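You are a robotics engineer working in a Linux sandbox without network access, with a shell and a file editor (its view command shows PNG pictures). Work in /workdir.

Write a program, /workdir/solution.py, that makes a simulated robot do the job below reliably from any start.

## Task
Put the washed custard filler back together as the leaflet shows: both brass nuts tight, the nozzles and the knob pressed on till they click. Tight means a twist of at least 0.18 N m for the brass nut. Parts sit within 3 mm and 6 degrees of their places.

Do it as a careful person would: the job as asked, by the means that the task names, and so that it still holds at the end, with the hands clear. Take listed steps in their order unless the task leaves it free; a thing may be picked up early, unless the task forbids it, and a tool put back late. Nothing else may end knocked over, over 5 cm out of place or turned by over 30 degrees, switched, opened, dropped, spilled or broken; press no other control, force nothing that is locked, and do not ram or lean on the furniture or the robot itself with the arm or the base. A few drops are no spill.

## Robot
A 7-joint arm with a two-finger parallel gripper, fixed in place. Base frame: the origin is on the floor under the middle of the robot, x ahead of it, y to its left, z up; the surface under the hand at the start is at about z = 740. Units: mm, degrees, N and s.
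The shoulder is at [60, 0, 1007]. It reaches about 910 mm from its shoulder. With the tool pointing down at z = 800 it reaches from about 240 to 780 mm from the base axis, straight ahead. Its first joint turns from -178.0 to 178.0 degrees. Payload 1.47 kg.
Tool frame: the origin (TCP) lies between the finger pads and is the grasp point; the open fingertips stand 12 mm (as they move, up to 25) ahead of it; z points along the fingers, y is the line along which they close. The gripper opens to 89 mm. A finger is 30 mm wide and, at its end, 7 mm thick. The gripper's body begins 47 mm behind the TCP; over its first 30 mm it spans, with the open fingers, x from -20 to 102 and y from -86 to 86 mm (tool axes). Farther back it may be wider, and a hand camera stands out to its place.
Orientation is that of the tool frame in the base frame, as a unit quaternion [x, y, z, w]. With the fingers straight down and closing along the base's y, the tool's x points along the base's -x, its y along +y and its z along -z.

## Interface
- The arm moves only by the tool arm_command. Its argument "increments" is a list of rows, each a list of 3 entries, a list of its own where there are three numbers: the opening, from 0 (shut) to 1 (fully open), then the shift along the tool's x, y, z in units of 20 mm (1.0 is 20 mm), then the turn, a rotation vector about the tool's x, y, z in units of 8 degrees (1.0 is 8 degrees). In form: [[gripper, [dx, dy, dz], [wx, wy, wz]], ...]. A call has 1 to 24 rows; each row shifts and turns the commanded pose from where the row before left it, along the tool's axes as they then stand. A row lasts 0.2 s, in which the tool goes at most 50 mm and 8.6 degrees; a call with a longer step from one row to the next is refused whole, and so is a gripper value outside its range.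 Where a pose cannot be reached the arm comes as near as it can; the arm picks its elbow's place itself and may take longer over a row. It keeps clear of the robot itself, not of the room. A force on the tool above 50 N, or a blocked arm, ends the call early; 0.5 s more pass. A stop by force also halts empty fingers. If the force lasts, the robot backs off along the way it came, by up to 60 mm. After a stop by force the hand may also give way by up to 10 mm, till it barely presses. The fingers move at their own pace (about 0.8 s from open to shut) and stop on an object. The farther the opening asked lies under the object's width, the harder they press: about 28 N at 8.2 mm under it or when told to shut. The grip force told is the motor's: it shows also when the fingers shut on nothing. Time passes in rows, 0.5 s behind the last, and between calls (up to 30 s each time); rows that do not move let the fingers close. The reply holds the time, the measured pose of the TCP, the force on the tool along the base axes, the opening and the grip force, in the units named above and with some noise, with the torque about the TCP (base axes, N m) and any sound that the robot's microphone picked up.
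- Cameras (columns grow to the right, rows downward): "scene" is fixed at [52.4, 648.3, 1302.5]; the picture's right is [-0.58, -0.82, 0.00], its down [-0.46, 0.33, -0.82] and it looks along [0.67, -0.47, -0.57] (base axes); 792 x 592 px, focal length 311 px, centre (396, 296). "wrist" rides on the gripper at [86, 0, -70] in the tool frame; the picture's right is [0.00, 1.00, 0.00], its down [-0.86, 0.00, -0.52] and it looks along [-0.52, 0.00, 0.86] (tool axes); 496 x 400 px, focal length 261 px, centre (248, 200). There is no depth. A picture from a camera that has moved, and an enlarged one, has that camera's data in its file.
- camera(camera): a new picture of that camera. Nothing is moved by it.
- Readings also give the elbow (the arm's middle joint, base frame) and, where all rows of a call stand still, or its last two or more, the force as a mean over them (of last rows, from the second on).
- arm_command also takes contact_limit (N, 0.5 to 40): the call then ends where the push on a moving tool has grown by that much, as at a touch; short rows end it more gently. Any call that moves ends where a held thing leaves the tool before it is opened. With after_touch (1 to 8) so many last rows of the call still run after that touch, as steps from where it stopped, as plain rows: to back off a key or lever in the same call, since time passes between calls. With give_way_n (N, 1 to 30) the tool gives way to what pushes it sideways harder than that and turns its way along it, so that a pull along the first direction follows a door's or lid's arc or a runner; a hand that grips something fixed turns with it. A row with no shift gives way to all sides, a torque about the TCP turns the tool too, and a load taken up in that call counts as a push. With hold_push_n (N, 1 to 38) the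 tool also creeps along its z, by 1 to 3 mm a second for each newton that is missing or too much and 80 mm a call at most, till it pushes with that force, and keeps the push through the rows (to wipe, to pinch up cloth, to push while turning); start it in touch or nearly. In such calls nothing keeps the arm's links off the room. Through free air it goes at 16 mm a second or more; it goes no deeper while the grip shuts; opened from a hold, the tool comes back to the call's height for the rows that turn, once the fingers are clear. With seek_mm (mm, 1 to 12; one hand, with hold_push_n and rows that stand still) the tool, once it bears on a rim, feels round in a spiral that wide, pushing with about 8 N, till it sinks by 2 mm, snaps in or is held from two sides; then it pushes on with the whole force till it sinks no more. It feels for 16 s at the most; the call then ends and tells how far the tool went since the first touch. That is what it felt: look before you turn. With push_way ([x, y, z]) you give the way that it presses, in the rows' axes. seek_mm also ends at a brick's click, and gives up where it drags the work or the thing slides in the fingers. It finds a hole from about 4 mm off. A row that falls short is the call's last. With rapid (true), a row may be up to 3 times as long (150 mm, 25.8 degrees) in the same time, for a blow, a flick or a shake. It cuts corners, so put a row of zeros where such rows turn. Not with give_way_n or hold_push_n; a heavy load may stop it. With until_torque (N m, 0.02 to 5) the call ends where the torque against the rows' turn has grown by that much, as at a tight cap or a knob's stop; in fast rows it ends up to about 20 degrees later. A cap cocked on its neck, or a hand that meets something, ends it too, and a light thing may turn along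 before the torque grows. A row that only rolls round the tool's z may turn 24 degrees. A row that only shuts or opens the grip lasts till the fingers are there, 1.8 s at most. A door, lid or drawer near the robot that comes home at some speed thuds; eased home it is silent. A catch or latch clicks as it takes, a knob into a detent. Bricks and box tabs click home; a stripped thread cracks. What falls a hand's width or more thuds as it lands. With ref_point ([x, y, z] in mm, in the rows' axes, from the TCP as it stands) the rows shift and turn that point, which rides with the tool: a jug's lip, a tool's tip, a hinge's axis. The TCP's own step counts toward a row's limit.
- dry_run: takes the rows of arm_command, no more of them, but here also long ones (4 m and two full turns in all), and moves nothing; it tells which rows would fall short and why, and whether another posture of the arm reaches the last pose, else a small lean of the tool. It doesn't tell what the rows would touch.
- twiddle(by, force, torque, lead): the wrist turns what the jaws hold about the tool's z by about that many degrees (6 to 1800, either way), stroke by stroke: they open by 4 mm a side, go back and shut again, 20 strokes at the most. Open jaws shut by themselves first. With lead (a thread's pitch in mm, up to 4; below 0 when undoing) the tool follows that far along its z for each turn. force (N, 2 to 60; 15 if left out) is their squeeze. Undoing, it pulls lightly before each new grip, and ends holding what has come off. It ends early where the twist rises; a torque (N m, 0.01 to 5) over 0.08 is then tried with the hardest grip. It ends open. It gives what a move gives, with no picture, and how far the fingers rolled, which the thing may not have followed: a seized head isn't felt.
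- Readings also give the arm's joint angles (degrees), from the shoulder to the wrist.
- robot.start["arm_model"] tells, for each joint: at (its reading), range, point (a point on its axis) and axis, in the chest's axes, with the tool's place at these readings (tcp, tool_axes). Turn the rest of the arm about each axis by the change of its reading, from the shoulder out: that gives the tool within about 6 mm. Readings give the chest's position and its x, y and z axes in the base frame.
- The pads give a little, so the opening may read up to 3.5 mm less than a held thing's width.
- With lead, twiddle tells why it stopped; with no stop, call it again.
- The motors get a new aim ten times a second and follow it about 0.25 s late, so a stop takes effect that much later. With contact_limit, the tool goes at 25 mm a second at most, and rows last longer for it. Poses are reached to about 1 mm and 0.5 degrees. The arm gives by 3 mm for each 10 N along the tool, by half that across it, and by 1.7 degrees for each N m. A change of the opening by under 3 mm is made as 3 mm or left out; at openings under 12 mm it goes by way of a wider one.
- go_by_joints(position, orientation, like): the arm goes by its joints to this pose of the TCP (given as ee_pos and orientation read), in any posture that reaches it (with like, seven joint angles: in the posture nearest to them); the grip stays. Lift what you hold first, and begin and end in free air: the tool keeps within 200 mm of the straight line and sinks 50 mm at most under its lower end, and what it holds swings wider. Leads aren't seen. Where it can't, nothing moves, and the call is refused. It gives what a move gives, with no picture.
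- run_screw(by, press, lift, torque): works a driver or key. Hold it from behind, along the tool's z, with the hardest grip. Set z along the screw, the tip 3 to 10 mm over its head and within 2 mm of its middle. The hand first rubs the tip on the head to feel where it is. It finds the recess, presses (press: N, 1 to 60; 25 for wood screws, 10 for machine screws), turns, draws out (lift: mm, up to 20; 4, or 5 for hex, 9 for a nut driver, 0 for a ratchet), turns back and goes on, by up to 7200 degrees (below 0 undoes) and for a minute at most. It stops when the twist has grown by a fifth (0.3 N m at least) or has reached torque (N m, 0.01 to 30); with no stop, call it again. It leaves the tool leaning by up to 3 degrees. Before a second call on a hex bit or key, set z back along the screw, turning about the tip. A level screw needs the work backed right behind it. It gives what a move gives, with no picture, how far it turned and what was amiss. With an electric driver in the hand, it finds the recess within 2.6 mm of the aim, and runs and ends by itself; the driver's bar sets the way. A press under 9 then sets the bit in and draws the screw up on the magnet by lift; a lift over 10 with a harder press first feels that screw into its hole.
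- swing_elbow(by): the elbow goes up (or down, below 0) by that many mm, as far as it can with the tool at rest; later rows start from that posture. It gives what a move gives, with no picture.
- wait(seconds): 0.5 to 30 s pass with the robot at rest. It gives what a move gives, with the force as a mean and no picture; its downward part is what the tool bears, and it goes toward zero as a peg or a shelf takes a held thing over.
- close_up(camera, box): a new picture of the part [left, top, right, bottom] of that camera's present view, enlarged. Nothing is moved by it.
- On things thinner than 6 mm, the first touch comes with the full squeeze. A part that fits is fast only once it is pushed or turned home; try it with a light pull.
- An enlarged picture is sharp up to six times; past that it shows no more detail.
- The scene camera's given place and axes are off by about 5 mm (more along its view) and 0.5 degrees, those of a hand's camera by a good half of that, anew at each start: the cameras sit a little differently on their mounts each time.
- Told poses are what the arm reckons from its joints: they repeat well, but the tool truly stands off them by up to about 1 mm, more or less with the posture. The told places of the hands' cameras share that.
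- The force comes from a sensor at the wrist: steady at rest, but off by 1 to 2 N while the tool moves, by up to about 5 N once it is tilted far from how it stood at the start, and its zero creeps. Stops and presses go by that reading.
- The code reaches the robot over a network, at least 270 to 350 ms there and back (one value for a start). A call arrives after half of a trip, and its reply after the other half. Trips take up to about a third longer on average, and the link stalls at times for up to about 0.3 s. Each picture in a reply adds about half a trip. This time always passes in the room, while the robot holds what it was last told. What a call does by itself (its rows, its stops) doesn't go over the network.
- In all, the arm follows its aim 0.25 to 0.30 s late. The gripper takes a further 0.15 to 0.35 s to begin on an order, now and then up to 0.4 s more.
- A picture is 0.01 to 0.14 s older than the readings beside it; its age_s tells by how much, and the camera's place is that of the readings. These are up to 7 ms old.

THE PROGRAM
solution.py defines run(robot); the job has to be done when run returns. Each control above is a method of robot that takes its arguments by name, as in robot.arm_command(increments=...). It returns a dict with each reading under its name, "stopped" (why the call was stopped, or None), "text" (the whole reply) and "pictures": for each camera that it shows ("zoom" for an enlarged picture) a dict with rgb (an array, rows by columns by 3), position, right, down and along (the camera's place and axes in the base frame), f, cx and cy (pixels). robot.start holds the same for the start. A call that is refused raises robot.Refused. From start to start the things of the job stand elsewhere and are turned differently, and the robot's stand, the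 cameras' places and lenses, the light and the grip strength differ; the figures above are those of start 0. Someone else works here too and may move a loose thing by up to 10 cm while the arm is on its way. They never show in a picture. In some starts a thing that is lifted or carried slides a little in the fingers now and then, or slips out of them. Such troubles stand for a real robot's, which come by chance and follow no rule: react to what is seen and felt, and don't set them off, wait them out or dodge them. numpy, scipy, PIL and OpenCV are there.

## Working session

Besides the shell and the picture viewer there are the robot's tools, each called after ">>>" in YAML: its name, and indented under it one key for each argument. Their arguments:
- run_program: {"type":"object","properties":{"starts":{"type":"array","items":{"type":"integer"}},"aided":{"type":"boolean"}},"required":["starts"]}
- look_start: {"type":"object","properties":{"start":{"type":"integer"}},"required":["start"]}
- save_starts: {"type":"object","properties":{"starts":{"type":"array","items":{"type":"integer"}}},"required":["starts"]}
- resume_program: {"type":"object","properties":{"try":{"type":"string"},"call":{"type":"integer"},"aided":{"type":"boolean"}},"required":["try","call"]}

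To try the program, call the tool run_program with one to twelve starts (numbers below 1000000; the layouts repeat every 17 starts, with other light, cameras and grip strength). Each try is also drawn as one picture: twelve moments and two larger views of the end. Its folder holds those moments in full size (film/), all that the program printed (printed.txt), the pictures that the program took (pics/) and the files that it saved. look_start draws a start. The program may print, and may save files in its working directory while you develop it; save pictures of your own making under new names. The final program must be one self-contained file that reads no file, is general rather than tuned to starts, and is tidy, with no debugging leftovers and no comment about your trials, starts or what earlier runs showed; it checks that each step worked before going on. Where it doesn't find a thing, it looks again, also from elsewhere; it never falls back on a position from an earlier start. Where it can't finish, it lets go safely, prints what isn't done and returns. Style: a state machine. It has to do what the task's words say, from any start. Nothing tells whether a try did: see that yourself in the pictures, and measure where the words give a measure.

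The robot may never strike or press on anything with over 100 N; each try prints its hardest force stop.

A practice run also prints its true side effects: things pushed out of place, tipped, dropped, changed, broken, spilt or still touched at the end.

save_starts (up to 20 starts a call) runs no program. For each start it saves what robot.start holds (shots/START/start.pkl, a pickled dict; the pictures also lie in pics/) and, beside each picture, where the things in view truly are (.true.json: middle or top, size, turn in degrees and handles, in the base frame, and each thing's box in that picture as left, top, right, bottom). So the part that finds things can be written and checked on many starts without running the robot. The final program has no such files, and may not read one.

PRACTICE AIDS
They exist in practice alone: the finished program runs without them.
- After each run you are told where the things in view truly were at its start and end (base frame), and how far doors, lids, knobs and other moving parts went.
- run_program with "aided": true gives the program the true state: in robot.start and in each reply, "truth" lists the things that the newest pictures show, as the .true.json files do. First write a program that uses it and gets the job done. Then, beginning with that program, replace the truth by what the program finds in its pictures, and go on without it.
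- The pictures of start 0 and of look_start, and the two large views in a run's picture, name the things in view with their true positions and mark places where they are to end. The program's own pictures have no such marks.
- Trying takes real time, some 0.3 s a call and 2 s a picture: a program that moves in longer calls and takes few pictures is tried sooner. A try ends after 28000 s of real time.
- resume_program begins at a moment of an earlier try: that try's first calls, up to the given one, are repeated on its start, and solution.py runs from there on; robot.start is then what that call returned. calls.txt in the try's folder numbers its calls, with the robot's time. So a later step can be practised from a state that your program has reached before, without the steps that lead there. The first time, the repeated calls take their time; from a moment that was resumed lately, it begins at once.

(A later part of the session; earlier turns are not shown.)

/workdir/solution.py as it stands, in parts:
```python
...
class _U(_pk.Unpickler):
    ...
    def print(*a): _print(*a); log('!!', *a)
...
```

```bash
cd /workdir && ls && wc -l src/*.py solution.py && df -h /workdir | tail -1 && free -m && cat dev/inject2.py && cat build.py
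```

```text
build.py
dev
ed.py
lg.py
pics
runs
shots
show.py
solution.py
src
st.py
start0
stats.py
tile.py
    94 src/10_geometry.py
   179 src/20_solids.py
   256 src/30_parts.py
   196 src/40_fit.py
   232 src/50_search.py
   194 src/60_world.py
   121 src/70_arm.py
   256 src/80_plan.py
   521 src/90_machine.py
  2171 solution.py
  4220 total
/dev/vda        252G   34G   48G  42% /
               total        used        free      shared  buff/cache   available
Mem:            3984         379        3404          13         443        3605
Swap:              0           0           0
import os,re
N=int(re.findall(r'\d+',os.getcwd())[-1]); rng=np.random.default_rng(N); done=set()
_carry,_choose,_measure=Job.carry,Job.choose,Job.measure; blind=[False]
def choose(self):
    k=self.step.kind
    if ('f',k) not in done and ((k is KNOB and N%3==0) or (k is TRAY and N%3==1)):
        done.add(('f',k)); t=self.loose()[0]; t.pose=k.overturned(t.pose); blind[0]=k is KNOB; log('INJECTED flip',k.name)
    return _choose(self)
def measure(self,thing):
    f=_measure(self,thing)
    if blind[0] and thing.kind is KNOB and f.pose[2,2]>0: f.pose=KNOB.overturned(f.pose)
    return f
def carry_(self):
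    blind[0]=False; k=self.thing.kind; arm=self.arm
    if len(self.steps) not in done and k in (ROTOR,NUT,NOZZLE,COVER,GASKET,WEAR_PLATE,HOUSING):
        done.add(len(self.steps))
        if rng.random()<0.3:
            base=self.world.all(BASE)[0]; side=rng.integers(3)
            out=base.pose[:3,:3]@[(1,0,0),(-1,0,0),(0,1,0)][side]
            wall=carry(base.pose,[(85,rng.uniform(-20,80),0),(-85,rng.uniform(-20,80),0),(rng.uniform(-70,70),95,0)][side])
            part=arm.pose@self.hold; skin=carry(part,k.shape.skin); mid=carry(part,k.shape.middle)
            d=wall+out*(3-((skin-mid)@out).min())-mid; tool=shift(d[0],d[1],-15)@arm.pose
            obs=self.world.obstacles(self.thing)
            while clearance(tool,self.grip.opening+4,obs,10)<8 or gap((k.shape,tool@self.hold),obs)<2: tool=shift(z=5)@tool
            if stretch(tool)<LONGEST_STRETCH and tool[2,3]<880:
                self.travel(raised(tool,70)); arm.line(tool,10,contact_limit=5)
                log('INJECTED wall drop',k.name,side,'height',round(bottom(k.shape,arm.pose@self.hold)-TABLE))
                arm.open(self.grip.opening+4); arm.open(0); raise Setback('injected wall drop')
    return _carry(self)
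carry_.__name__='carry'
Job.carry,Job.choose,Job.measure=carry_,choose,measure
_give=Job.give_up
def give_up(self):
    _give(self)
    if self.step.kind in (KNOB,TRAY,ROTOR,NUT,NOZZLE,FOLLOWER):
        self.steps.pop(0); self.begin_step(); return self.choose
Job.give_up=give_up
_adv=Job.advance; T0=_time.time()
def advance(self,state):
    return None if _time.time()-T0>4300 else _adv(self,state)
Job.advance=advance
import glob,sys
head='"""Puts the custard filler back together, in the order of its leaflet."""\n'
src=head+''.join(open(f).read() for f in sorted(glob.glob('/workdir/src/*.py')))
args=dict(a.split('=',1) for a in sys.argv[1:] if '=' in a)
if 'final' not in sys.argv:
    D={'live':True}
    if 'until' in args: D['until']=int(args['until'])
    if 'resume' in args:
        r,c=args['resume'].split(':'); D['resume']=sorted(glob.glob(f'/workdir/runs/{r}*/s/{c}*.pkl'))[0]; print(D['resume'])
    if 'noscrew' in sys.argv: D['noscrew']=True
    if 'code' in args: D['code']=open(args['code']).read()
    src+=f'\n\nDEV = {D!r}\n'+open('/workdir/dev/hook.py').read()
open('/workdir/solution.py','w').write(src)
compile(src,'solution.py','exec')
```

```bash
cd /workdir && cat src/90_machine.py
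```

```text
# ---------------------------------------------------------------- the state machine

MOST_SETBACKS = 10
HOME = 2.8
TWISTS = (0.3, 0.3, 0.3, 0.28, 0.26, 0.24, 0.24)
SWEEPS = ((530, 1100, -34, range(57, -64, -20)), (370, 1070, -24, range(-52, 49, 25)))


class Setback(Exception):
    """Something did not go as it should."""


def require(condition, trouble):
    if not condition:
        raise Setback(trouble)


class Job:
    """Each state is a method that returns the next state. A failed check leads to `recover`.

    `thing` is the part at hand, `hold` its pose in the tool's frame while it is held, `seat` its goal in the host's."""

    def __init__(self, robot):
        self.robot, self.arm = robot, Arm(robot)
        self.world, self.views = None, []
        self.steps = list(STEPS)
        self.begin_step()

    def begin_step(self):
        self.thing = self.grip = self.hold = self.seat = None
        self.setbacks = self.new_plans = self.arm.clicks = 0
        self.failed_grips, self.visited, self.felt_home = [], [], False

    def advance(self, state):
        try:
            return state()
        except (Setback, self.robot.Refused) as trouble:
            print(f"{self.step.kind.name}, {state.__name__}: {trouble}")
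            self.setbacks += 1
            if self.setbacks > MOST_SETBACKS:
                return self.give_up if self.setbacks < MOST_SETBACKS + 4 else None
            return self.recover

    # ------------------------------------------------------------ what the states share

    @property
    def step(self):
        return self.steps[0] if self.steps else STEPS[-1]

    @property
    def host(self):
        return self.world.all(self.step.host)[0]

    @property
    def seen(self):
        """The score from which a fit counts; a part that has had to be looked for may show less well."""
        return max(0.32, 0.5 - 0.06 * self.setbacks)

    def loose(self):
        return [thing for thing in self.world.all(self.step.kind) if not thing.mounted]

    def off_seat(self, pose):
        """How far a pose is out along the seat's axis, how far beside it, and by how many degrees it is turned."""
        relative, period = inverse(self.host.pose @ self.step.seat) @ pose, self.step.kind.period
        yaw = abs(wrap(heading(relative[:3, 0]), period)) if period >= 90 else 0.0
        return relative[2, 3], length(relative[:2, 3]), max(yaw, angle_between(relative[:3, 2], UP))

    def engaged(self, pose):
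        out, beside, turned = self.off_seat(pose)
        return -6 < out < self.step.lead_in + 1.5 and beside < 6 and turned < 15

    def seated(self, pose):
        out, beside, turned = self.off_seat(pose)
        return abs(out) < 3.5 and beside < 3.5 and turned < 6

    def distance_out(self):
        return self.off_seat(self.arm.pose @ self.hold)[0]

    def tool_for(self, distance):
        """The tool's pose that has the held part this far out from its seat."""
        return self.host.pose @ self.seat @ shift(z=distance) @ inverse(self.hold)

    def goals(self, thing):
        """The poses in which a thing would be on its seat; none if it is only in the way."""
        if thing.kind is not self.step.kind:
            return []
        goals = [self.host.pose @ self.step.seat @ spin for spin in thing.kind.spins]
        if self.engaged(thing.pose):
            return [min(goals, key=lambda goal: length(rotvec(inverse(goal) @ thing.pose)))]
        return goals

    def holding(self):
        return self.hold is not None and self.arm.width > 0.45 * self.grip.width

    def travel(self, goal, slack=0.6):
        """Go to a pose, clear of all known things. The arm may end `slack` times 10 mm or 7 degrees short of it."""
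        arm, held = self.arm, self.hold is not None
        obstacles = self.world.obstacles(*[self.thing] * held) if self.world else []
        load = (self.thing.kind.shape, self.hold) if held else None
        route = plan_route(arm, goal, obstacles, load)
        if (arm.twisted() and not held) or not arm.can_follow(route + [raised(goal, -80)]):
            arm.follow(plan_route(arm, elbow_room(arm, obstacles, load), obstacles, load))
            require(not arm.stopped, arm.stopped)
            arm.unwind()
            route = plan_route(arm, goal, obstacles, load)
        arm.follow(route + [goal])
        require(not arm.stopped and rows_needed(arm.pose, goal, 10) < slack, arm.stopped or "the arm fell short")

    def slide_to(self, distance, limit):
        """Move the held part along the seat's axis, unless the force on it grows by the limit."""
        axis = (self.host.pose @ self.seat)[:3, 2]
        self.arm.line(shift(*axis * (distance - self.distance_out())) @ self.arm.aim, 4, contact_limit=limit)
        require(self.holding(), "it slipped out of the fingers")

    def push(self, force, rows=10, **options):
        self.arm.stand(rows, hold_push_n=force, push_way=(-self.hold[:3, 2]).tolist(), **options)
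        require(self.holding(), "it slipped out of the fingers")

    def let_go(self):
        if self.hold is not None:
            self.thing.pose, self.hold = self.arm.pose @ self.hold, None
        self.arm.open(self.grip.opening)

    def withdraw(self):
        over, before, _ = way_in(self.arm.aim, self.thing.kind)
        self.arm.follow(straight(self.arm.aim, before, 13) + straight(before, over))

    def over_seat(self, height, opening):
        """An upright pose of the tool with its fingertips this high over the seat."""
        tool = swing(self.arm.aim[:3, 2], -UP) @ self.arm.aim
        tool[:3, 3] = carry(self.host.pose @ self.seat, UP * (height + fingertip(opening)))
        return tool

    def overlook(self, place, enlarge=False):
        """A pair of views from above of the surroundings of a place and, if asked for, a pair of enlarged ones."""
        bearing, radius = heading(place - SHOULDER), np.clip(length((place - SHOULDER)[:2]) - 35, 280, 690)
        subjects = [None, np.array([place, (*place[:2], TABLE)])] if enlarge else [None]
        views = []
        for side in (-1, 1):
            aside = side * np.degrees((45 + 8 * self.setbacks) / radius)
            tool = within_reach(from_polar([bearing + aside, radius, max(TABLE + 220, place[2] + 110), 0, -26, 0]))
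            self.travel(in_the_clear(tool, FULL_OPENING, self.world.obstacles()), slack=8)
            views.append([self.arm.look(subject, 85) for subject in subjects])
        return list(zip(*views))

    def measure(self, thing):
        """A fit of a thing that lies near the hand. Which side of the knob is up shows by its bore."""
        kind, others = thing.kind, self.world.bodies(thing)
        view = self.arm.look(thing.skin)
        guesses = [(self.world.settled(kind, thing.pose, 3, 25), LYING, 5)] * (kind not in PLATES)
        guesses += [(thing.pose, LEANING, 5), (thing.pose, LEANING, 9)]
        fits = [best_fit(*[Fit([view], kind.shape, *guess, others) for guess in guesses])]
        if kind is KNOB:
            fits.append(Fit([view], kind.shape, kind.overturned(fits[0].pose), SETTLED, 2, others))
        return max(fits, key=lambda fit: (fit.score - 0.45) * fit.count)

    def see_neighbours(self):
        for other in self.world.neighbours(self.thing):
            if gap(other.body, [self.thing.body]) < 20:
                fit = self.measure(other)
                other.pose = fit.pose if fit.score > 0.5 and fit.count > 2 * other.kind.shape.radius else other.pose

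    def see_thing(self, slack):
        """Measure where the part lies. Tells whether it is within `slack` mm of the plan, and the grip still works."""
        thing, before = self.thing, self.thing.skin
        fit = self.measure(thing)
        require(fit.score > self.seen, "it is not where it was")
        thing.pose = fit.pose
        tool = thing.pose @ self.grip.tool
        as_planned = (length(thing.skin - before).max() < slack and stretch(tool) < LONGEST_STRETCH + 5
                      and clearance(tool, self.grip.opening, self.world.obstacles(thing)) > -1)
        if not as_planned:
            self.plan_anew("it does not lie as it seemed to")
        return as_planned

    def see_hold(self):
        """Measure how the part sits in the fingers, between which it may have slid, swung or sagged."""
        thing, arm = self.thing, self.arm
        guess, shape, others = arm.pose @ self.hold, thing.kind.shape, self.world.bodies(thing)
        view = arm.look(carry(guess, shape.skin), 12)
        guess = arm.pose @ self.hold
        fit = best_fit(Fit([view], shape, guess, FIRM_HOLD, 2.5, others, arm.pose),
                       Fit([view], shape, guess, LOOSE_HOLD, 6, others, arm.pose))
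        if fit.score < 0.55 and self.grip.width < 10:
            sags = [guess @ self.grip.pivoted(turn(x=angle)) for angle in (-18, -12, -6, 6, 12, 18)]
            fit = best_fit(fit, *[Fit([view], shape, sag, LOOSE_HOLD, 6, others, arm.pose) for sag in sags])
        if fit.score < 0.55:
            whole = arm.look()
            swings = [guess @ self.grip.pivoted(turn(y=angle)) for angle in np.arange(-60, 60, 200 / shape.radius)]
            hits = rummage(whole, thing.kind, swings, lattice(16, 1) @ (arm.pose @ turn(x=90))[:3, :3].T)[:3]
            fit = best_fit(fit, *[Fit([view, whole], shape, hit, LOOSE_HOLD, 4, others, arm.pose) for hit in hits])
        require(fit.score > self.seen, "it does not sit in the fingers as it should")
        thing.pose, self.hold = fit.pose, inverse(arm.pose) @ fit.pose

    def see_host(self):
        """Measure the base and the part's host from where the hand is. False if the base is not where it was."""
        for host in dict.fromkeys((self.world.all(BASE)[0], self.host)):
            view = self.arm.look(host.skin, 8)
            fit = best_fit(*[Fit([view], host.kind.shape, host.pose, spread, reach, self.world.bodies(host))
                             for spread, reach in ((SETTLED, 3), (LYING, 9))])
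            in_view = fit.count > 0.8 * host.kind.shape.radius
            if in_view and fit.score > 0.35:
                self.world.move(host, fit.pose)
            elif in_view and host.kind is BASE:
                return False
        return True

    def put_down(self, **purpose):
        """Set the held part down, if possible as a detour with this purpose. Tells whether it lies level."""
        picks = [(0, self.grip.shut(self.hold))]
        _, level, rest = plan_detour(self.world, self.thing, picks, **purpose)
        if not level:
            rest = plan_righting(self.world, self.thing, picks)[2]
        require(rest is not None, "there is no place to set it down")
        tool = rest @ inverse(self.hold)
        self.travel(raised(tool, self.grip.lift))
        self.arm.line(raised(tool, -1), 4, contact_limit=6)
        self.let_go()
        self.thing.pose = rest
        self.withdraw()
        return bool(level)

    def plan_anew(self, reason):
        """A few changes of plan are part of the work; more than that count as setbacks."""
        self.new_plans += 1
        require(self.new_plans % 4, reason)

    # ------------------------------------------------------------ states: getting to know the table

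    def sweep(self):
        earlier = [View(self.robot.start["pictures"]["scene"]), *self.views]
        self.views, self.arm.opening = [], FULL_OPENING
        for radius, height, lean, offsets in SWEEPS:
            middle = heading(find_table(earlier + self.views)[:3, 3] - SHOULDER) + wrap(7 * self.setbacks, 20)
            for offset in offsets:
                bearing = np.clip(middle + offset, -WIDEST_BEARING, WIDEST_BEARING)
                self.travel(from_polar([bearing, radius, height, 0, lean, 0]), slack=8)
                self.views.append(self.arm.look())
        return self.take_stock if self.world else self.calibrate

    def calibrate(self):
        rough = World(self.views)
        base = rough.spot(rough.mosaic(self.views), BASE)
        require(base, "the filler's base is not to be seen")
        bearing, radius = to_polar(shift(*base.middle) @ turn(x=180))[:2]
        views = []
        for roll in (135, 45, -45, -135):
            self.travel(from_polar([bearing, radius, TABLE + 200, 0, 0, roll]), slack=3)
            views.append(self.arm.look(base.skin))
        correction, base.pose = calibrate(views, BASE.shape, base.pose)
        require(all(Fit([view], BASE.shape, base.pose, SETTLED, 1.5).score > 0.35 for view in views), "the base has moved")
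        self.arm.correction = correction
        for view in self.views:
            view.pose = view.told @ correction
        self.world = World(self.views)
        self.world.things, self.world.floor = [base], float(base.pose[2, 3])
        return self.take_stock

    def take_stock(self):
        world = self.world
        for kinds in (PARTS[:9], (STAND, *PARTS[9:])):
            mosaic = world.mosaic(self.views)
            for kind in world.missing(kinds):
                world.add(world.spot(mosaic, kind))
        world.supports = world.supports or [(SUPPORT, t.pose) for t in world.things if t.kind in PLATES]
        for kind in world.missing(PARTS):
            world.add(likeliest(world.comb(self.views, kind), 1.8))
        require(self.setbacks or not world.missing(PARTS), "not all parts are to be seen")
        return self.choose if self.loose() else self.scour

    def scour(self):
        """The part lies level nowhere: pick out what looks most like it, to be looked at from close by."""
        hints = self.world.comb(self.views, self.step.kind)
        for hint in hints:
            hint.score -= 0.25 * sum(length(hint.middle - place) < 60 for place in self.visited)
        self.thing = likeliest(hints, 0)
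        require(self.thing, "it is not to be seen")
        self.world.add(self.thing)
        self.visited.append(self.thing.middle)
        return self.search

    # ------------------------------------------------------------ states: one step of the leaflet

    def choose(self):
        loose = [thing for thing in self.loose() if self.engaged(thing.pose)] or self.loose()
        require(loose, "it is not to be seen")
        for plans in zip(*[plan_pick(self.world, thing, self.goals(thing), self.failed_grips) for thing in loose]):
            _, grip, goal, self.thing = cheapest(plans)
            if grip:
                self.grip, self.seat = grip, inverse(self.host.pose) @ goal
                return self.approach
        self.failed_grips = []
        raise Setback("there is no way to grip it")

    def approach(self):
        self.arm.opening = self.grip.opening
        self.travel(way_in(self.thing.pose @ self.grip.tool, self.thing.kind)[0])
        self.see_neighbours()
        if not self.see_thing(25):
            return self.choose
        require(self.arm.line(way_in(self.thing.pose @ self.grip.tool, self.thing.kind)[1], 20), "the arm was stopped")
        return self.pick

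    def pick(self):
        thing, arm, grip = self.thing, self.arm, self.grip
        if not self.see_thing(10):
            return self.choose
        _, before, tool = way_in(thing.pose @ grip.tool, thing.kind)
        arm.follow(straight(arm.aim, before) + straight(before, tool, 5), contact_limit=5)
        short = length((arm.pose - tool)[:3, 3])
        if thing.kind is TRAY and grip.carries and self.setbacks and 8 < short < 15:
            return self.turn_over
        require(short < 4, "the fingers met something")
        if not grip.width:
            return self.drag
        arm.open(0)
        require(abs(arm.width - grip.width) < 5 and arm.width > 1.4, "the fingers missed it")
        self.hold, self.felt_home = grip.hold.copy(), False
        self.hold[[0, 2], 3] -= (inverse(tool) @ arm.pose)[[0, 2], 3]
        return self.align if self.engaged(thing.pose) else self.lift

    def turn_over(self):
        """The finger that should have gone into the tray has landed on its bottom."""
        self.thing.pose = TRAY.overturned(self.thing.pose)
        self.withdraw()
        self.plan_anew("it lies upside down")
        return self.choose

    def drag(self):
        arm, rest = self.arm, self.host.pose @ self.seat
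        stroke = straight(arm.aim, shift(*(rest - self.thing.pose)[:2, 3]) @ arm.aim, 5)
        arm.follow([arm.aim] * 4 + stroke, hold_push_n=6, push_way=(-arm.aim[2, :3]).tolist())
        self.thing.pose = rest
        self.withdraw()
        self.plan_anew("it is still hemmed in")
        return self.search

    def lift(self):
        require(self.arm.line(raised(self.arm.aim, self.grip.lift), 12) and self.holding(), "it slipped out of the fingers")
        self.see_hold()
        return self.carry

    def carry(self):
        _, grip, goal = plan_direct(self.world, self.thing, [(0, self.grip.shut(self.hold))], self.goals(self.thing))
        if not grip:
            return self.set_down
        self.seat = inverse(self.host.pose) @ goal
        self.travel(self.tool_for(self.step.lead_in + 18))
        require(self.holding(), "it slipped out of the fingers")
        return self.align

    def set_down(self):
        goals = self.goals(self.thing)
        level = self.put_down(goals=goals) if goals else self.put_down(blocked=self.loose())
        self.plan_anew("it still lies badly")
        return self.choose if level else self.search

    def align(self):
        self.see_hold()
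        if not self.see_host():
            return self.find_base
        distance = self.distance_out()
        if distance > self.step.lead_in + 2:
            require(rows_needed(self.arm.pose, self.tool_for(distance), 10) < 0.6, "it has shifted")
        self.arm.line(self.tool_for(np.clip(distance, 0.5, self.step.lead_in + 4)), 5, contact_limit=12)
        return self.insert

    def insert(self):
        stalls = 0
        while self.distance_out() > self.step.firm + HOME:
            before = self.distance_out()
            self.slide_to(-1.5, 6)
            if self.distance_out() > max(before - 1, self.step.firm + HOME):
                require(stalls < 2, "it does not go onto its seat")
                stalls += 1
                self.push(9, 6, seek_mm=2 + min(self.setbacks, 3))
                require(self.distance_out() < before - 1.5, "it does not go onto its seat")
        finishes = {KNOB: self.press_down, TRAY: self.rub_in, NOZZLE: self.press_on, NUT: self.screw}
        return finishes.get(self.step.kind, self.release)

    def rub_in(self):
        """The tray has little play in its shelf and may ride on the rim, so a fingertip on its floor rubs it in."""
        arm = self.arm
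        self.let_go()
        arm.line(raised(arm.aim, -10), 2, contact_limit=3)
        strokes = np.array([(0, 0), (0, -9), (8, -8), (-8, -8), (0, -5)]) @ self.host.pose[:3, :2].T
        tools = [shift(*stroke) @ arm.aim for stroke in strokes]
        arm.follow([tool for a, b in zip(tools, tools[1:]) for tool in straight(a, b, 2)], hold_push_n=6)
        height = self.off_seat(arm.pose @ shift(z=fingertip(arm.width)))[0]
        arm.line(raised(arm.aim, 8))
        require(height < 7.5 + self.setbacks, "it does not lie flat")
        return self.release

    def press_down(self):
        """The knob takes more force than the grip passes on, so the shut fingertips press it."""
        arm = self.arm
        self.let_go()
        top = self.over_seat(KNOB.shape.high[2], 0)
        arm.follow(straight(arm.aim, raised(arm.aim, 25), 13) + straight(raised(arm.aim, 25), raised(top, 10)))
        arm.open(0)
        arm.line(raised(top, -3), 2.5, contact_limit=4)
        for force in (34, 38):
            if not arm.clicks:
                arm.stand(12, hold_push_n=force)
        arm.stand(6, hold_push_n=1)
        arm.line(raised(top, 10))
        require(arm.clicks, "it did not click")
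        return self.release

    def press_on(self):
        for force in (12, 16, 22):
            if not self.arm.clicks:
                self.push(force)
        self.push(1, 6)
        require(self.arm.clicks, "it did not click")
        return self.release

    def screw(self):
        arm = self.arm
        height = np.clip(self.distance_out(), 0, self.step.firm) + 3
        self.let_go()
        arm.line(self.over_seat(height, self.grip.width), 4, contact_limit=8)
        for torque in TWISTS:
            arm.read(self.robot.twiddle(by=1800, force=20, torque=torque, lead=1.25))
            if "torque asked" in arm.text:
                return self.release
            require(not arm.stopped or "N m" in arm.stopped, arm.stopped)
        raise Setback("it did not come tight")

    def release(self):
        self.let_go()
        self.thing.pose, self.felt_home = self.host.pose @ self.seat, True
        self.withdraw()
        return self.verify

    def verify(self):
        thing = self.thing
        view = self.arm.look(thing.skin)
        fits = [Fit([view], thing.kind.shape, thing.pose, spread, 4, self.world.bodies(thing)) for spread in (LYING, LEANING)]
        fit = fits[fits[1].score > fits[0].score + 0.3]
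        require(fit.score > 0.3 and self.seated(fit.pose), "it is not on its seat")
        return self.next_step

    def next_step(self):
        self.thing.pose, self.thing.mounted = self.host.pose @ self.seat, True
        self.steps.pop(0)
        self.begin_step()
        return self.choose if self.steps else self.finish

    def finish(self):
        self.arm.line(raised(self.arm.aim, 40))
        print("The custard filler is assembled.")

    # ------------------------------------------------------------ states: when something went wrong

    def recover(self):
        arm = self.arm
        arm.stand(1)
        if not self.thing:
            return self.sweep
        if not self.holding():
            if self.grip:
                self.let_go()
            self.withdraw()
            self.failed_grips += [self.grip] * (self.setbacks > 1)
            return self.search
        afresh = self.setbacks % 4 == 0
        if self.engaged(arm.pose @ self.hold):
            self.slide_to(self.step.lead_in + 15 if afresh else self.distance_out() + 5, 14)
            if self.engaged(arm.pose @ self.hold) or not afresh:
                return self.align
        arm.line(raised(arm.aim, 20))
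        if afresh:
            return self.set_down
        self.see_hold()
        return self.carry

    def search(self):
        """Look for the part round the place where it was last. How a small one lies shows only in enlarged views."""
        world, lost = self.world, self.thing
        self.arm.opening = FULL_OPENING
        pairs = self.overlook(lost.middle, enlarge=lost.kind.shape.radius < 45)
        world.things.remove(lost)
        for views in reversed(pairs):
            hits = world.hunt(views, lost.kind)
            for hit in hits:
                hit.score += 0.25 * (self.engaged(lost.pose) and self.seated(hit.pose))
            found = likeliest(hits, max(1.25, 1.8 - 0.1 * self.setbacks * (not self.felt_home)))
            if found:
                break
        if self.felt_home and (not found or self.seated(found.pose)):
            found = lost
        self.thing = found or world.spot(world.mosaic(pairs[0]), lost.kind)
        world.add(self.thing)
        require(self.thing, "it is not to be seen")
        return self.next_step if self.thing is lost else self.choose

    def find_base(self):
        base = self.world.all(BASE)[0]
        self.arm.line(raised(self.arm.aim, 70))
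        views = self.overlook(base.middle + 130 * UP)[0]
        found = likeliest(self.world.hunt(views, BASE), 1.2)
        if found:
            self.world.move(base, found.pose)
        raise Setback("the base has moved" if found else "the base is not to be seen")

    def give_up(self):
        if self.setbacks == MOST_SETBACKS + 1:
            print("Not done:", ", ".join(step.kind.name for step in self.steps))
        if self.holding() and not self.engaged(self.arm.pose @ self.hold):
            self.put_down()
        elif self.thing and self.grip:
            self.let_go()
            self.withdraw()


def run(robot):
    job = Job(robot)
    state = job.sweep
    while state:
        state = job.advance(state)
```

```bash
cd /workdir && cat src/70_arm.py src/80_plan.py
```

```text
# ---------------------------------------------------------------- the arm

def wrist(tool):
    """Where the middle of the wrist is at a tool pose: behind the hand, and off its axis toward the shoulder."""
    axis = tool[:3, 2]
    flange = tool[:3, 3] - 247 * axis - SHOULDER
    return SHOULDER + flange - 76 * unit(flange - axis * (flange @ axis))


def stretch(tool):
    return length(wrist(tool) - SHOULDER)


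def within_reach(tool):
    """The pose drawn in toward the robot as far as the arm's length asks."""
    inward = unit((SHOULDER - tool[:3, 3]) * (1, 1, 0))
    for _ in range(4):
        tool = shift(*inward * max(0, stretch(tool) - LONGEST_STRETCH)) @ tool
    return tool


def rows_needed(a, b, stride=44.0):
    step = inverse(a) @ b
    return max(length(step[:3, 3]) / stride, length(rotvec(step)) / 7.4)


def subdivide(pose_at, stride=44.0):
    """Poses along a curve over 0..1, close enough together for the arm's rows."""
    count = max(1, int(np.ceil(rows_needed(pose_at(0), pose_at(1), stride))))
    while True:
        poses = [pose_at(i / count) for i in range(count + 1)]
        if all(rows_needed(a, b, stride) <= 1.001 for a, b in zip(poses, poses[1:])):
            return poses[1:]
        count += 1


def straight(a, b, stride=44.0):
    return subdivide(lambda share: blend(a, b, share), stride)


class Arm:
    """The robot. `pose` is the tool's measured pose and `aim` the commanded one, from which the rows count."""

    def __init__(self, robot):
        self.robot, self.correction, self.opening = robot, np.eye(4), FULL_OPENING
        self.clicks = 0
        self.read(robot.start)
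        self.lens = View(robot.start["pictures"]["wrist"])
        self.mounts = [inverse(self.pose) @ self.lens.told]
        self.lens.pose = self.mounts[0]

    def read(self, reply):
        self.pose = self.aim = shift(*reply["ee_pos"])
        self.pose[:3, :3] = Rotation.from_quat(reply["orientation"]).as_matrix()
        self.width, self.stopped, self.text = reply["gripper_width"], reply["stopped"], reply["text"]
        self.clicks += any(sound in self.text.partition("heard:")[2].split("\n")[0] for sound in ("snap", "click"))
        self.joints = np.array(reply["joint angles"], float)
        return not self.stopped and "out of reach" not in self.text

    def rows(self, poses):
        steps = [inverse(a) @ b for a, b in zip([self.aim, *poses], poses)]
        return [[self.opening / FULL_OPENING, *np.round([step[:3, 3] / 20, rotvec(step) / 8], 5).tolist()]
                for step in steps]

    def can_follow(self, poses):
        return "fall short" not in self.robot.dry_run(increments=self.rows(poses[::-len(poses) // 24][::-1]))["text"]

    def twisted(self):
        """Whether the elbow or the wrist has wandered far out of line with the tool."""
        return abs(self.joints[2]) > 60 or abs(self.joints[4]) > 90

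    def unwind(self):
        """Bring the arm back in line with the tool, in steps that keep the tool steady."""
        bearing, *_, roll = to_polar(self.pose)
        place, orientation = self.pose[:3, 3].tolist(), Rotation.from_matrix(self.pose[:3, :3]).as_quat().tolist()
        for joints in np.linspace(self.joints, [bearing, 0, 0, 100, 0, 70, -roll], 4)[1:]:
            with contextlib.suppress(self.robot.Refused):
                self.read(self.robot.go_by_joints(position=place, orientation=orientation, like=joints.tolist()))

    def follow(self, poses, **options):
        """Go through the poses, one to a row. False if something stopped the arm."""
        for first in range(0, len(poses), 24):
            ends = poses[first:first + 24]
            if not self.read(self.robot.arm_command(increments=self.rows(ends), **options)):
                return False
            if "hold_push_n" not in options and rows_needed(ends[-1], self.pose, 10) < 0.3:
                self.aim = blend(ends[-1], self.pose, 0.2)
        return True

    def line(self, goal, stride=25.0, **options):
        return self.follow(straight(self.aim, goal, stride), **options)

    def stand(self, rows=2, **options):
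        return self.follow([self.aim] * rows, **options)

    def open(self, opening):
        self.opening = float(np.clip(opening, 0, FULL_OPENING))
        return self.stand(3)

    def look(self, points=None, margin=15.0):
        """A picture from the hand, enlarged to show the points with a margin (mm) round them."""
        picture = None
        if points is not None:
            local = carry(inverse(self.pose), points)
            pixels = self.lens.project(local).clip(0, self.lens.size)
            border = margin * self.lens.focal / max(self.lens.depth(local).mean(), 50)
            share = max(np.max((np.ptp(pixels, axis=0) + 2 * border) / self.lens.size), 1 / 5)
            if share < 0.9:
                half = share * self.lens.size / 2
                middle = np.clip((pixels.min(axis=0) + pixels.max(axis=0)) / 2, half + 1, self.lens.size - half - 1)
                box = np.append(middle - half, middle + half).tolist()
                picture = self.robot.close_up(camera="wrist", box=box)["pictures"]["zoom"]
        picture = picture or self.robot.camera(camera="wrist")["pictures"]["wrist"]
        view = View(picture, self.correction)
        self.mounts.append(inverse(self.pose) @ view.told)
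        self.lens.pose = blend(self.lens.pose, self.mounts[-1], 1 / (len(self.mounts) - 1))
        self.pose = view.told @ inverse(self.lens.pose)
        view.screens = fingers(self.pose, self.width)
        return view


# ---------------------------------------------------------------- planning

NO_PLAN = np.inf, None, None


def lowest(tool, opening, load=None):
    """The height of the lowest point of the hand and what it holds. The hand's body is given 6 mm more room."""
    bodies = fingers(tool, opening) + knuckles(tool, opening) + ([(load[0], tool @ load[1])] if load else [])
    return min(bottom(PALM, tool) - 6, *[carry(pose, shape.skin)[:, 2].min() for shape, pose in bodies])


def clearance(tool, opening, obstacles, enough=30.0, load=None):
    """The room (mm) round the hand and what it holds."""
    depth = lowest(tool, opening, load) - TABLE
    room = enough if depth > 0 else min(depth, enough)
    for body in ((PALM, tool), (WRIST, shift(*wrist(tool)))):
        room = gap(body, obstacles, room + 6) - 6
    for body in fingers(tool, opening) + knuckles(tool, opening) + ([(load[0], tool @ load[1])] if load else []):
        room = gap(body, obstacles, room)
    return room


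def awkwardness(tool):
    """What a tool pose costs the arm: by its stretch, its roll and its lean."""
    _, radius, _, lean_x, lean_y, roll = to_polar(tool)
    reach = stretch(tool)
    if not SHORTEST_STRETCH < reach < LONGEST_STRETCH or radius < 200 or np.hypot(lean_x, lean_y) > 65:
        return np.inf
    return (max(0, reach - 605, 210 - reach) / 10 + (roll / 130) ** 2 + max(0, abs(roll) - 150) / 20
            + abs(lean_x) / 60 + max(0, lean_y) / 40)


def tightness(tools, opening, obstacles, least=0.8):
    """What the nearness of other things costs on a way in."""
    room = 10.0
    for tool in tools:
        room = clearance(tool, opening, obstacles, room)
        if room < least:
            return np.inf
    return 6 / max(room, 0.5) - 0.6


def raised(tool, height):
    return within_reach(shift(z=height) @ tool)


def in_the_clear(tool, opening, obstacles, load=None):
    """The pose raised until there is ample room round the hand."""
    while tool[2, 3] < TABLE + 400 and clearance(tool, opening, obstacles, 50, load) < 50:
        tool = raised(tool, 20)
    return tool


def elbow_room(arm, obstacles, load=None):
    """A pose near by at which the upper arm stands upright, so that the arm can change its posture freely."""
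    bearing, _, height, *attitude = to_polar(arm.pose)
    polar = [bearing, 500, height + 60, *attitude] if load else [bearing, 500, TABLE + 350, 0, 0, 0]
    return in_the_clear(within_reach(from_polar(polar)), arm.width, obstacles, load)


def way_in(tool, kind):
    """The poses by which the hand comes to a grip on a kind of part: over it, just before it, and at it."""
    before = tool @ shift(z=-kind.stand_off)
    return [raised(before, 55), before, tool]


def cheapest(plans):
    return min(plans, key=lambda plan: plan[0], default=NO_PLAN)


def plan_put(world, thing, grip, goals, limit=np.inf):
    """The cheapest of the goals at which a thing in this grip can be let go, as (cost, grip, goal)."""
    for cost, goal in sorted(((awkwardness(goal @ grip.tool), goal) for goal in goals), key=lambda put: put[0]):
        if cost >= limit:
            break
        tool = goal @ grip.tool
        tools = [raised(tool, 2), raised(goal @ shift(z=30) @ grip.tool, 5), *way_in(tool, thing.kind)[:2]]
        squeeze = tightness(tools, grip.opening, world.obstacles(thing), grip.least_room)
        if squeeze < np.inf:
            return cost + squeeze / 4, grip, goal
    return NO_PLAN


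def usable_grips(world, thing, holds, ignored=()):
    """The grips by which a thing can be taken from where it lies, as (cost, grip) with the cheapest first."""
    picks, obstacles = [], world.obstacles(thing, *ignored)
    for grip in holds:
        tool = thing.pose @ grip.tool
        cost = grip.cost + awkwardness(tool)
        if cost < np.inf:
            picks.append((cost + tightness(way_in(tool, thing.kind)[::-1], grip.opening, obstacles), grip))
    return sorted((pick for pick in picks if pick[0] < np.inf), key=lambda pick: pick[0])


def plan_transfer(world, thing, picks, goals):
    """The cheapest of the picks that serves to bring a thing to one of the goals, as (cost, grip, goal)."""
    best = NO_PLAN
    for cost, grip in picks:
        if cost < best[0]:
            more, _, goal = plan_put(world, thing, grip, goals, best[0] - cost)
            best = cheapest([best, (cost + more, grip, goal)])
    return best


def plan_direct(world, thing, picks, goals):
    return plan_transfer(world, thing, [(cost, grip) for cost, grip in picks if grip.carries], goals)


def plan_detour(world, thing, picks, goals=(), blocked=()):
    """A transfer to a place on the table.

    From there the thing can go on to one of the `goals`, or the hand gets at one of the `blocked` things."""
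    kind, lying, plans = thing.kind, thing.pose, []
    level = kind.levelled(lying)
    for place in world.vacancies(thing):
        for yaw in range(0, 360, 30):
            thing.pose = shift(*place) @ turn(z=yaw) @ level
            if gap(thing.body, world.obstacles(thing) + world.supports) > 12:
                cost, grip, rest = plan_transfer(world, thing, picks, [thing.pose])
                if goals and cost < cheapest(plans)[0]:
                    handy = [hold for hold in kind.grips if stretch(thing.pose @ hold.tool) < LONGEST_STRETCH - 25]
                    cost += plan_direct(world, thing, usable_grips(world, thing, handy), goals)[0]
                if blocked and cost < cheapest(plans)[0]:
                    cost += min(cheapest(usable_grips(world, other, other.kind.grips))[0] for other in blocked)
                plans.append((cost + length(rotvec(thing.pose @ inverse(lying))) / 300, grip, rest))
        thing.pose = lying
        if cheapest(plans)[0] < np.inf:
            return cheapest(plans)
    return NO_PLAN


def plan_righting(world, thing, picks):
    """A transfer that turns a tumbled thing as near to upright as the hand can, and ends just above the table."""
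    kind, shape, options = thing.kind, thing.kind.shape, []
    tools = [turn(*lean) @ turn(x=180) for lean in lattice(60, 10)]
    ups = np.array([tool[2, :3] for tool in tools])
    hand_depths = functools.cache(lambda opening: np.array([lowest(tool, opening) for tool in tools]))
    for cost, grip in picks:
        tilts = np.degrees(np.arccos(np.clip(ups @ grip.hold[:3, :3] @ kind.ups.T, -1, 1).max(axis=1)))
        falls = np.maximum((ups @ carry(grip.hold, shape.skin).T).min(axis=1) - hand_depths(grip.opening) + 4, 0)
        costs = cost + (tilts / 20) ** 2 + falls / 3
        best = costs.argmin()
        options.append((costs[best], grip, shift(z=falls[best]) @ grounded(shape, tools[best] @ grip.hold)))
    places, obstacles = world.vacancies(thing), world.obstacles(thing) + world.supports
    for cost, grip, pose in sorted(options, key=lambda option: option[0])[:12]:
        for place in places:
            rests = [shift(*place) @ turn(z=yaw) @ pose for yaw in range(0, 360, 30)]
            rests = [rest for rest in rests if gap((shape, rest), obstacles) > 20]
            rest = plan_put(world, thing, grip.shut(grip.hold), rests)[2]
            if rest is not None:
                return cost, grip, rest
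    return NO_PLAN


def plan_clearing(world, thing, untried):
    """A transfer that takes a neighbour out of the fingers' way, and that neighbour."""
    others = world.neighbours(thing)
    for count, other in enumerate(others[:3], 1):
        if usable_grips(world, thing, untried(thing.kind.grips), others[:count]):
            picks = usable_grips(world, other, untried(other.kind.grips))
            return *plan_detour(world, other, picks, blocked=[thing]), other
    return *NO_PLAN, thing


def plan_drag(world, thing):
    """A stroke in which the shut fingertips slide a hemmed-in thing to a roomier place, as (cost, touch, where to)."""
    shape, skin, obstacles = thing.kind.shape, thing.skin, world.obstacles(thing) + world.supports
    cramped, border, strokes = gap(thing.body, obstacles, 45), min(50, world.inset(thing.middle) - 3), []
    for way in with_z(arc(1, steps=24), 0):
        for distance in range(10, 161, 10):
            rest = shift(*distance * way) @ thing.pose
            room = gap((shape, rest), obstacles, 45)
            if room < min(cramped, 2) - 2 or world.inset(thing.middle + distance * way) < border:
                break
            strokes += [(distance / 8 - room, rest)] * bool(room > cramped + 4)
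    frames = [inverse(thing.pose) @ shift(*top) @ turn(z=yaw) @ turn(x=180)
              for top in spaced(skin[skin[:, 2] > skin[:, 2].max() - 2], 7) for yaw in range(0, 360, 20)]
    touches = [Grip(frame @ shift(14 * np.sign(lean)), 0, 0, lean, cost=length(frame[:3, 3] - shape.middle) / 10,
                    gape=0, carries=False) for frame in frames for lean in (0, 25, -25)]
    picks = usable_grips(world, thing, touches)
    for _, rest in sorted(strokes, key=lambda stroke: stroke[0])[:40]:
        for cost, touch in picks[:40]:
            tools = straight(thing.pose @ touch.tool, rest @ touch.tool, 12) + way_in(rest @ touch.tool, thing.kind)
            if awkwardness(tools[-1]) + tightness(tools, 0, obstacles) < np.inf:
                return cost, touch, rest
    return NO_PLAN


def plan_pick(world, thing, goals, failed):
    """Plans as (cost, grip, where to, what is taken), from the plainest on.

    They take a thing straight to a goal or by a detour, make room for the fingers, right it, or slide it free."""
    def untried(holds):
        return [grip for grip in holds if grip not in failed]

    picks = usable_grips(world, thing, untried(thing.kind.grips))
    yield *plan_direct(world, thing, picks, goals), thing
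    yield (*plan_detour(world, thing, picks, goals), thing) if picks else plan_clearing(world, thing, untried)
    for cost, grip in usable_grips(world, thing, untried(thing.kind.pinches)):
        if clearance(thing.pose @ grip.tool, grip.opening - 3, [thing.body]) > 0:
            picks.append((cost, grip))
    yield *plan_righting(world, thing, picks), thing
    yield *plan_drag(world, thing), thing


def plan_route(arm, goal, obstacles, load=None):
    """Poses that take the hand up, round the robot's axis and down to a goal. A load is carried as low as it can be."""
    start, end = to_polar(arm.aim), to_polar(goal)
    start[5] = wrap(start[5] + arm.joints[6]) - arm.joints[6]
    stages = [start, np.append(start[:3] + 0.3 * (end - start)[:3], end[3:]), end] if load else [start, end]
    opening = max(arm.width, arm.opening)
    ends = [(tool, clearance(tool, opening, obstacles, 28, load)) for tool in (arm.pose, goal)]
    floor = min(TABLE + 25, *[lowest(tool, opening, load) for tool, _ in ends]) - 3

    def lack(tool, wanted):
        wanted = min(wanted, *[room - 3 + 0.25 * length((tool - at)[:3, 3]) for at, room in ends])
        return max(wanted - clearance(tool, opening, obstacles, wanted, load), floor - lowest(tool, opening, load))

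    def leg(a, b):
        return subdivide(lambda share: within_reach(from_polar(a + share * (b - a)))) if np.abs(a - b).max() > 0.1 else []

    def sunk(tool):
        while tool[2, 3] > min(start[2], end[2]) + 6 and lack(shift(z=-10) @ tool, 15) < 1:
            tool = shift(z=-10) @ tool
        return tool[2, 3]

    def under_way(tool):
        return all(rows_needed(shift(z=(at - tool)[2, 3]) @ tool, at) > 0.4 for at, _ in ends)

    routes = []
    for rise, radius in ((0, 900), (25, 900), (50, 900), (90, 900), (40, 480), (140, 900), (130, 480), (260, 420)):
        vias = [np.array([p[0], min(p[1], radius), max(start[2], end[2]) + rise, *p[3:]]) for p in stages]
        route = [tool for a, b in zip([start, *vias], [*vias, end]) for tool in leg(a, b)]
        routes.append((max([0] + [lack(tool, 25) for tool in route]) + len(routes), route))
        if cheapest(routes)[0] < len(routes):
            break
    route = cheapest(routes)[1]
    across = list(filter(under_way, route))
    if not load or not across:
        return route
    heights = np.array([start[2], *map(sunk, across), end[2]])
    heights = np.minimum(np.maximum.accumulate(heights), np.maximum.accumulate(heights[::-1])[::-1])
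    low = stairs([shift(z=height - tool[2, 3]) @ tool for height, tool in zip(heights, [arm.aim, *across, goal])])
    return low if all(lack(tool, 8) < 2 for tool in low) else route


def stairs(tools):
    """Poses that join the given ones, climbing before going on and going on before coming down."""
    poses = []
    for a, b in zip(tools, tools[1:]):
        climb = b[2, 3] - a[2, 3]
        corners = [shift(z=climb - 10) @ a] if climb > 15 else [shift(z=-climb - 10) @ b] if climb < -15 else []
        for near, far in zip([a, *corners], [*corners, b]):
            poses += straight(near, far, 47)
    return poses
```

```bash
cd /workdir && python3 build.py noscrew code=dev/inject2.py && tail -c 1500 solution.py | head -30; python3 -c "print([(n,n%17,n%3) for n in (74,30,85,87,88,90,91,93)])"
```

```text
          self.let_go(); self.withdraw(); return self.next_step
        Job.screw = screw
    if DEV.get('code'):
        env = dict(globals(), job=job, arm=job.arm, robot=robot, state=state); exec(DEV['code'], env); state = env['state']
    try:
        while state:
            _S['state'] = name = state.__name__
            _save(job, name)
            done = len(STEPS) - len(job.steps)
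            if name == 'choose' and done >= DEV.get('until', 99): break
            extra = ''
            if job.hold is not None and job.steps:
                try: extra = f"hold-vs-nominal {pstr(job.hold @ job.grip.tool)} to-seat {pstr(inverse(job.host.pose @ job.seat) @ job.arm.pose @ job.hold)}"
                except Exception: pass
            log(f"== {name} step {done} {job.steps[0].kind.name if job.steps else ''} call {_S['calls']} t{_S['clock']} real {_time.time() - t0:.0f} cpu {_time.process_time():.0f} {extra}")
            state = job.advance(state) if hasattr(job, 'advance') else state()
            if name == 'take_stock':
                for t in job.world.things: log('   ', t.kind.name, round(t.score, 2), t.middle, round(heading(t.pose[:3, 0])), round(angle_between(t.pose[:3, 2], UP)))
                log('    correction', pstr(job.arm.correction))
    except Exception:
        log(_tb.format_exc()); print(_tb.format_exc()[-600:])
    _save(job, 'end')
    print('left', len(job.steps), 't', _S['clock'], 'real', round(_time.time() - t0), 'cpu', round(_time.process_time()))
[(74, 6, 2), (30, 13, 0), (85, 0, 1), (87, 2, 0), (88, 3, 1), (90, 5, 0), (91, 6, 1), (93, 8, 0)]
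```

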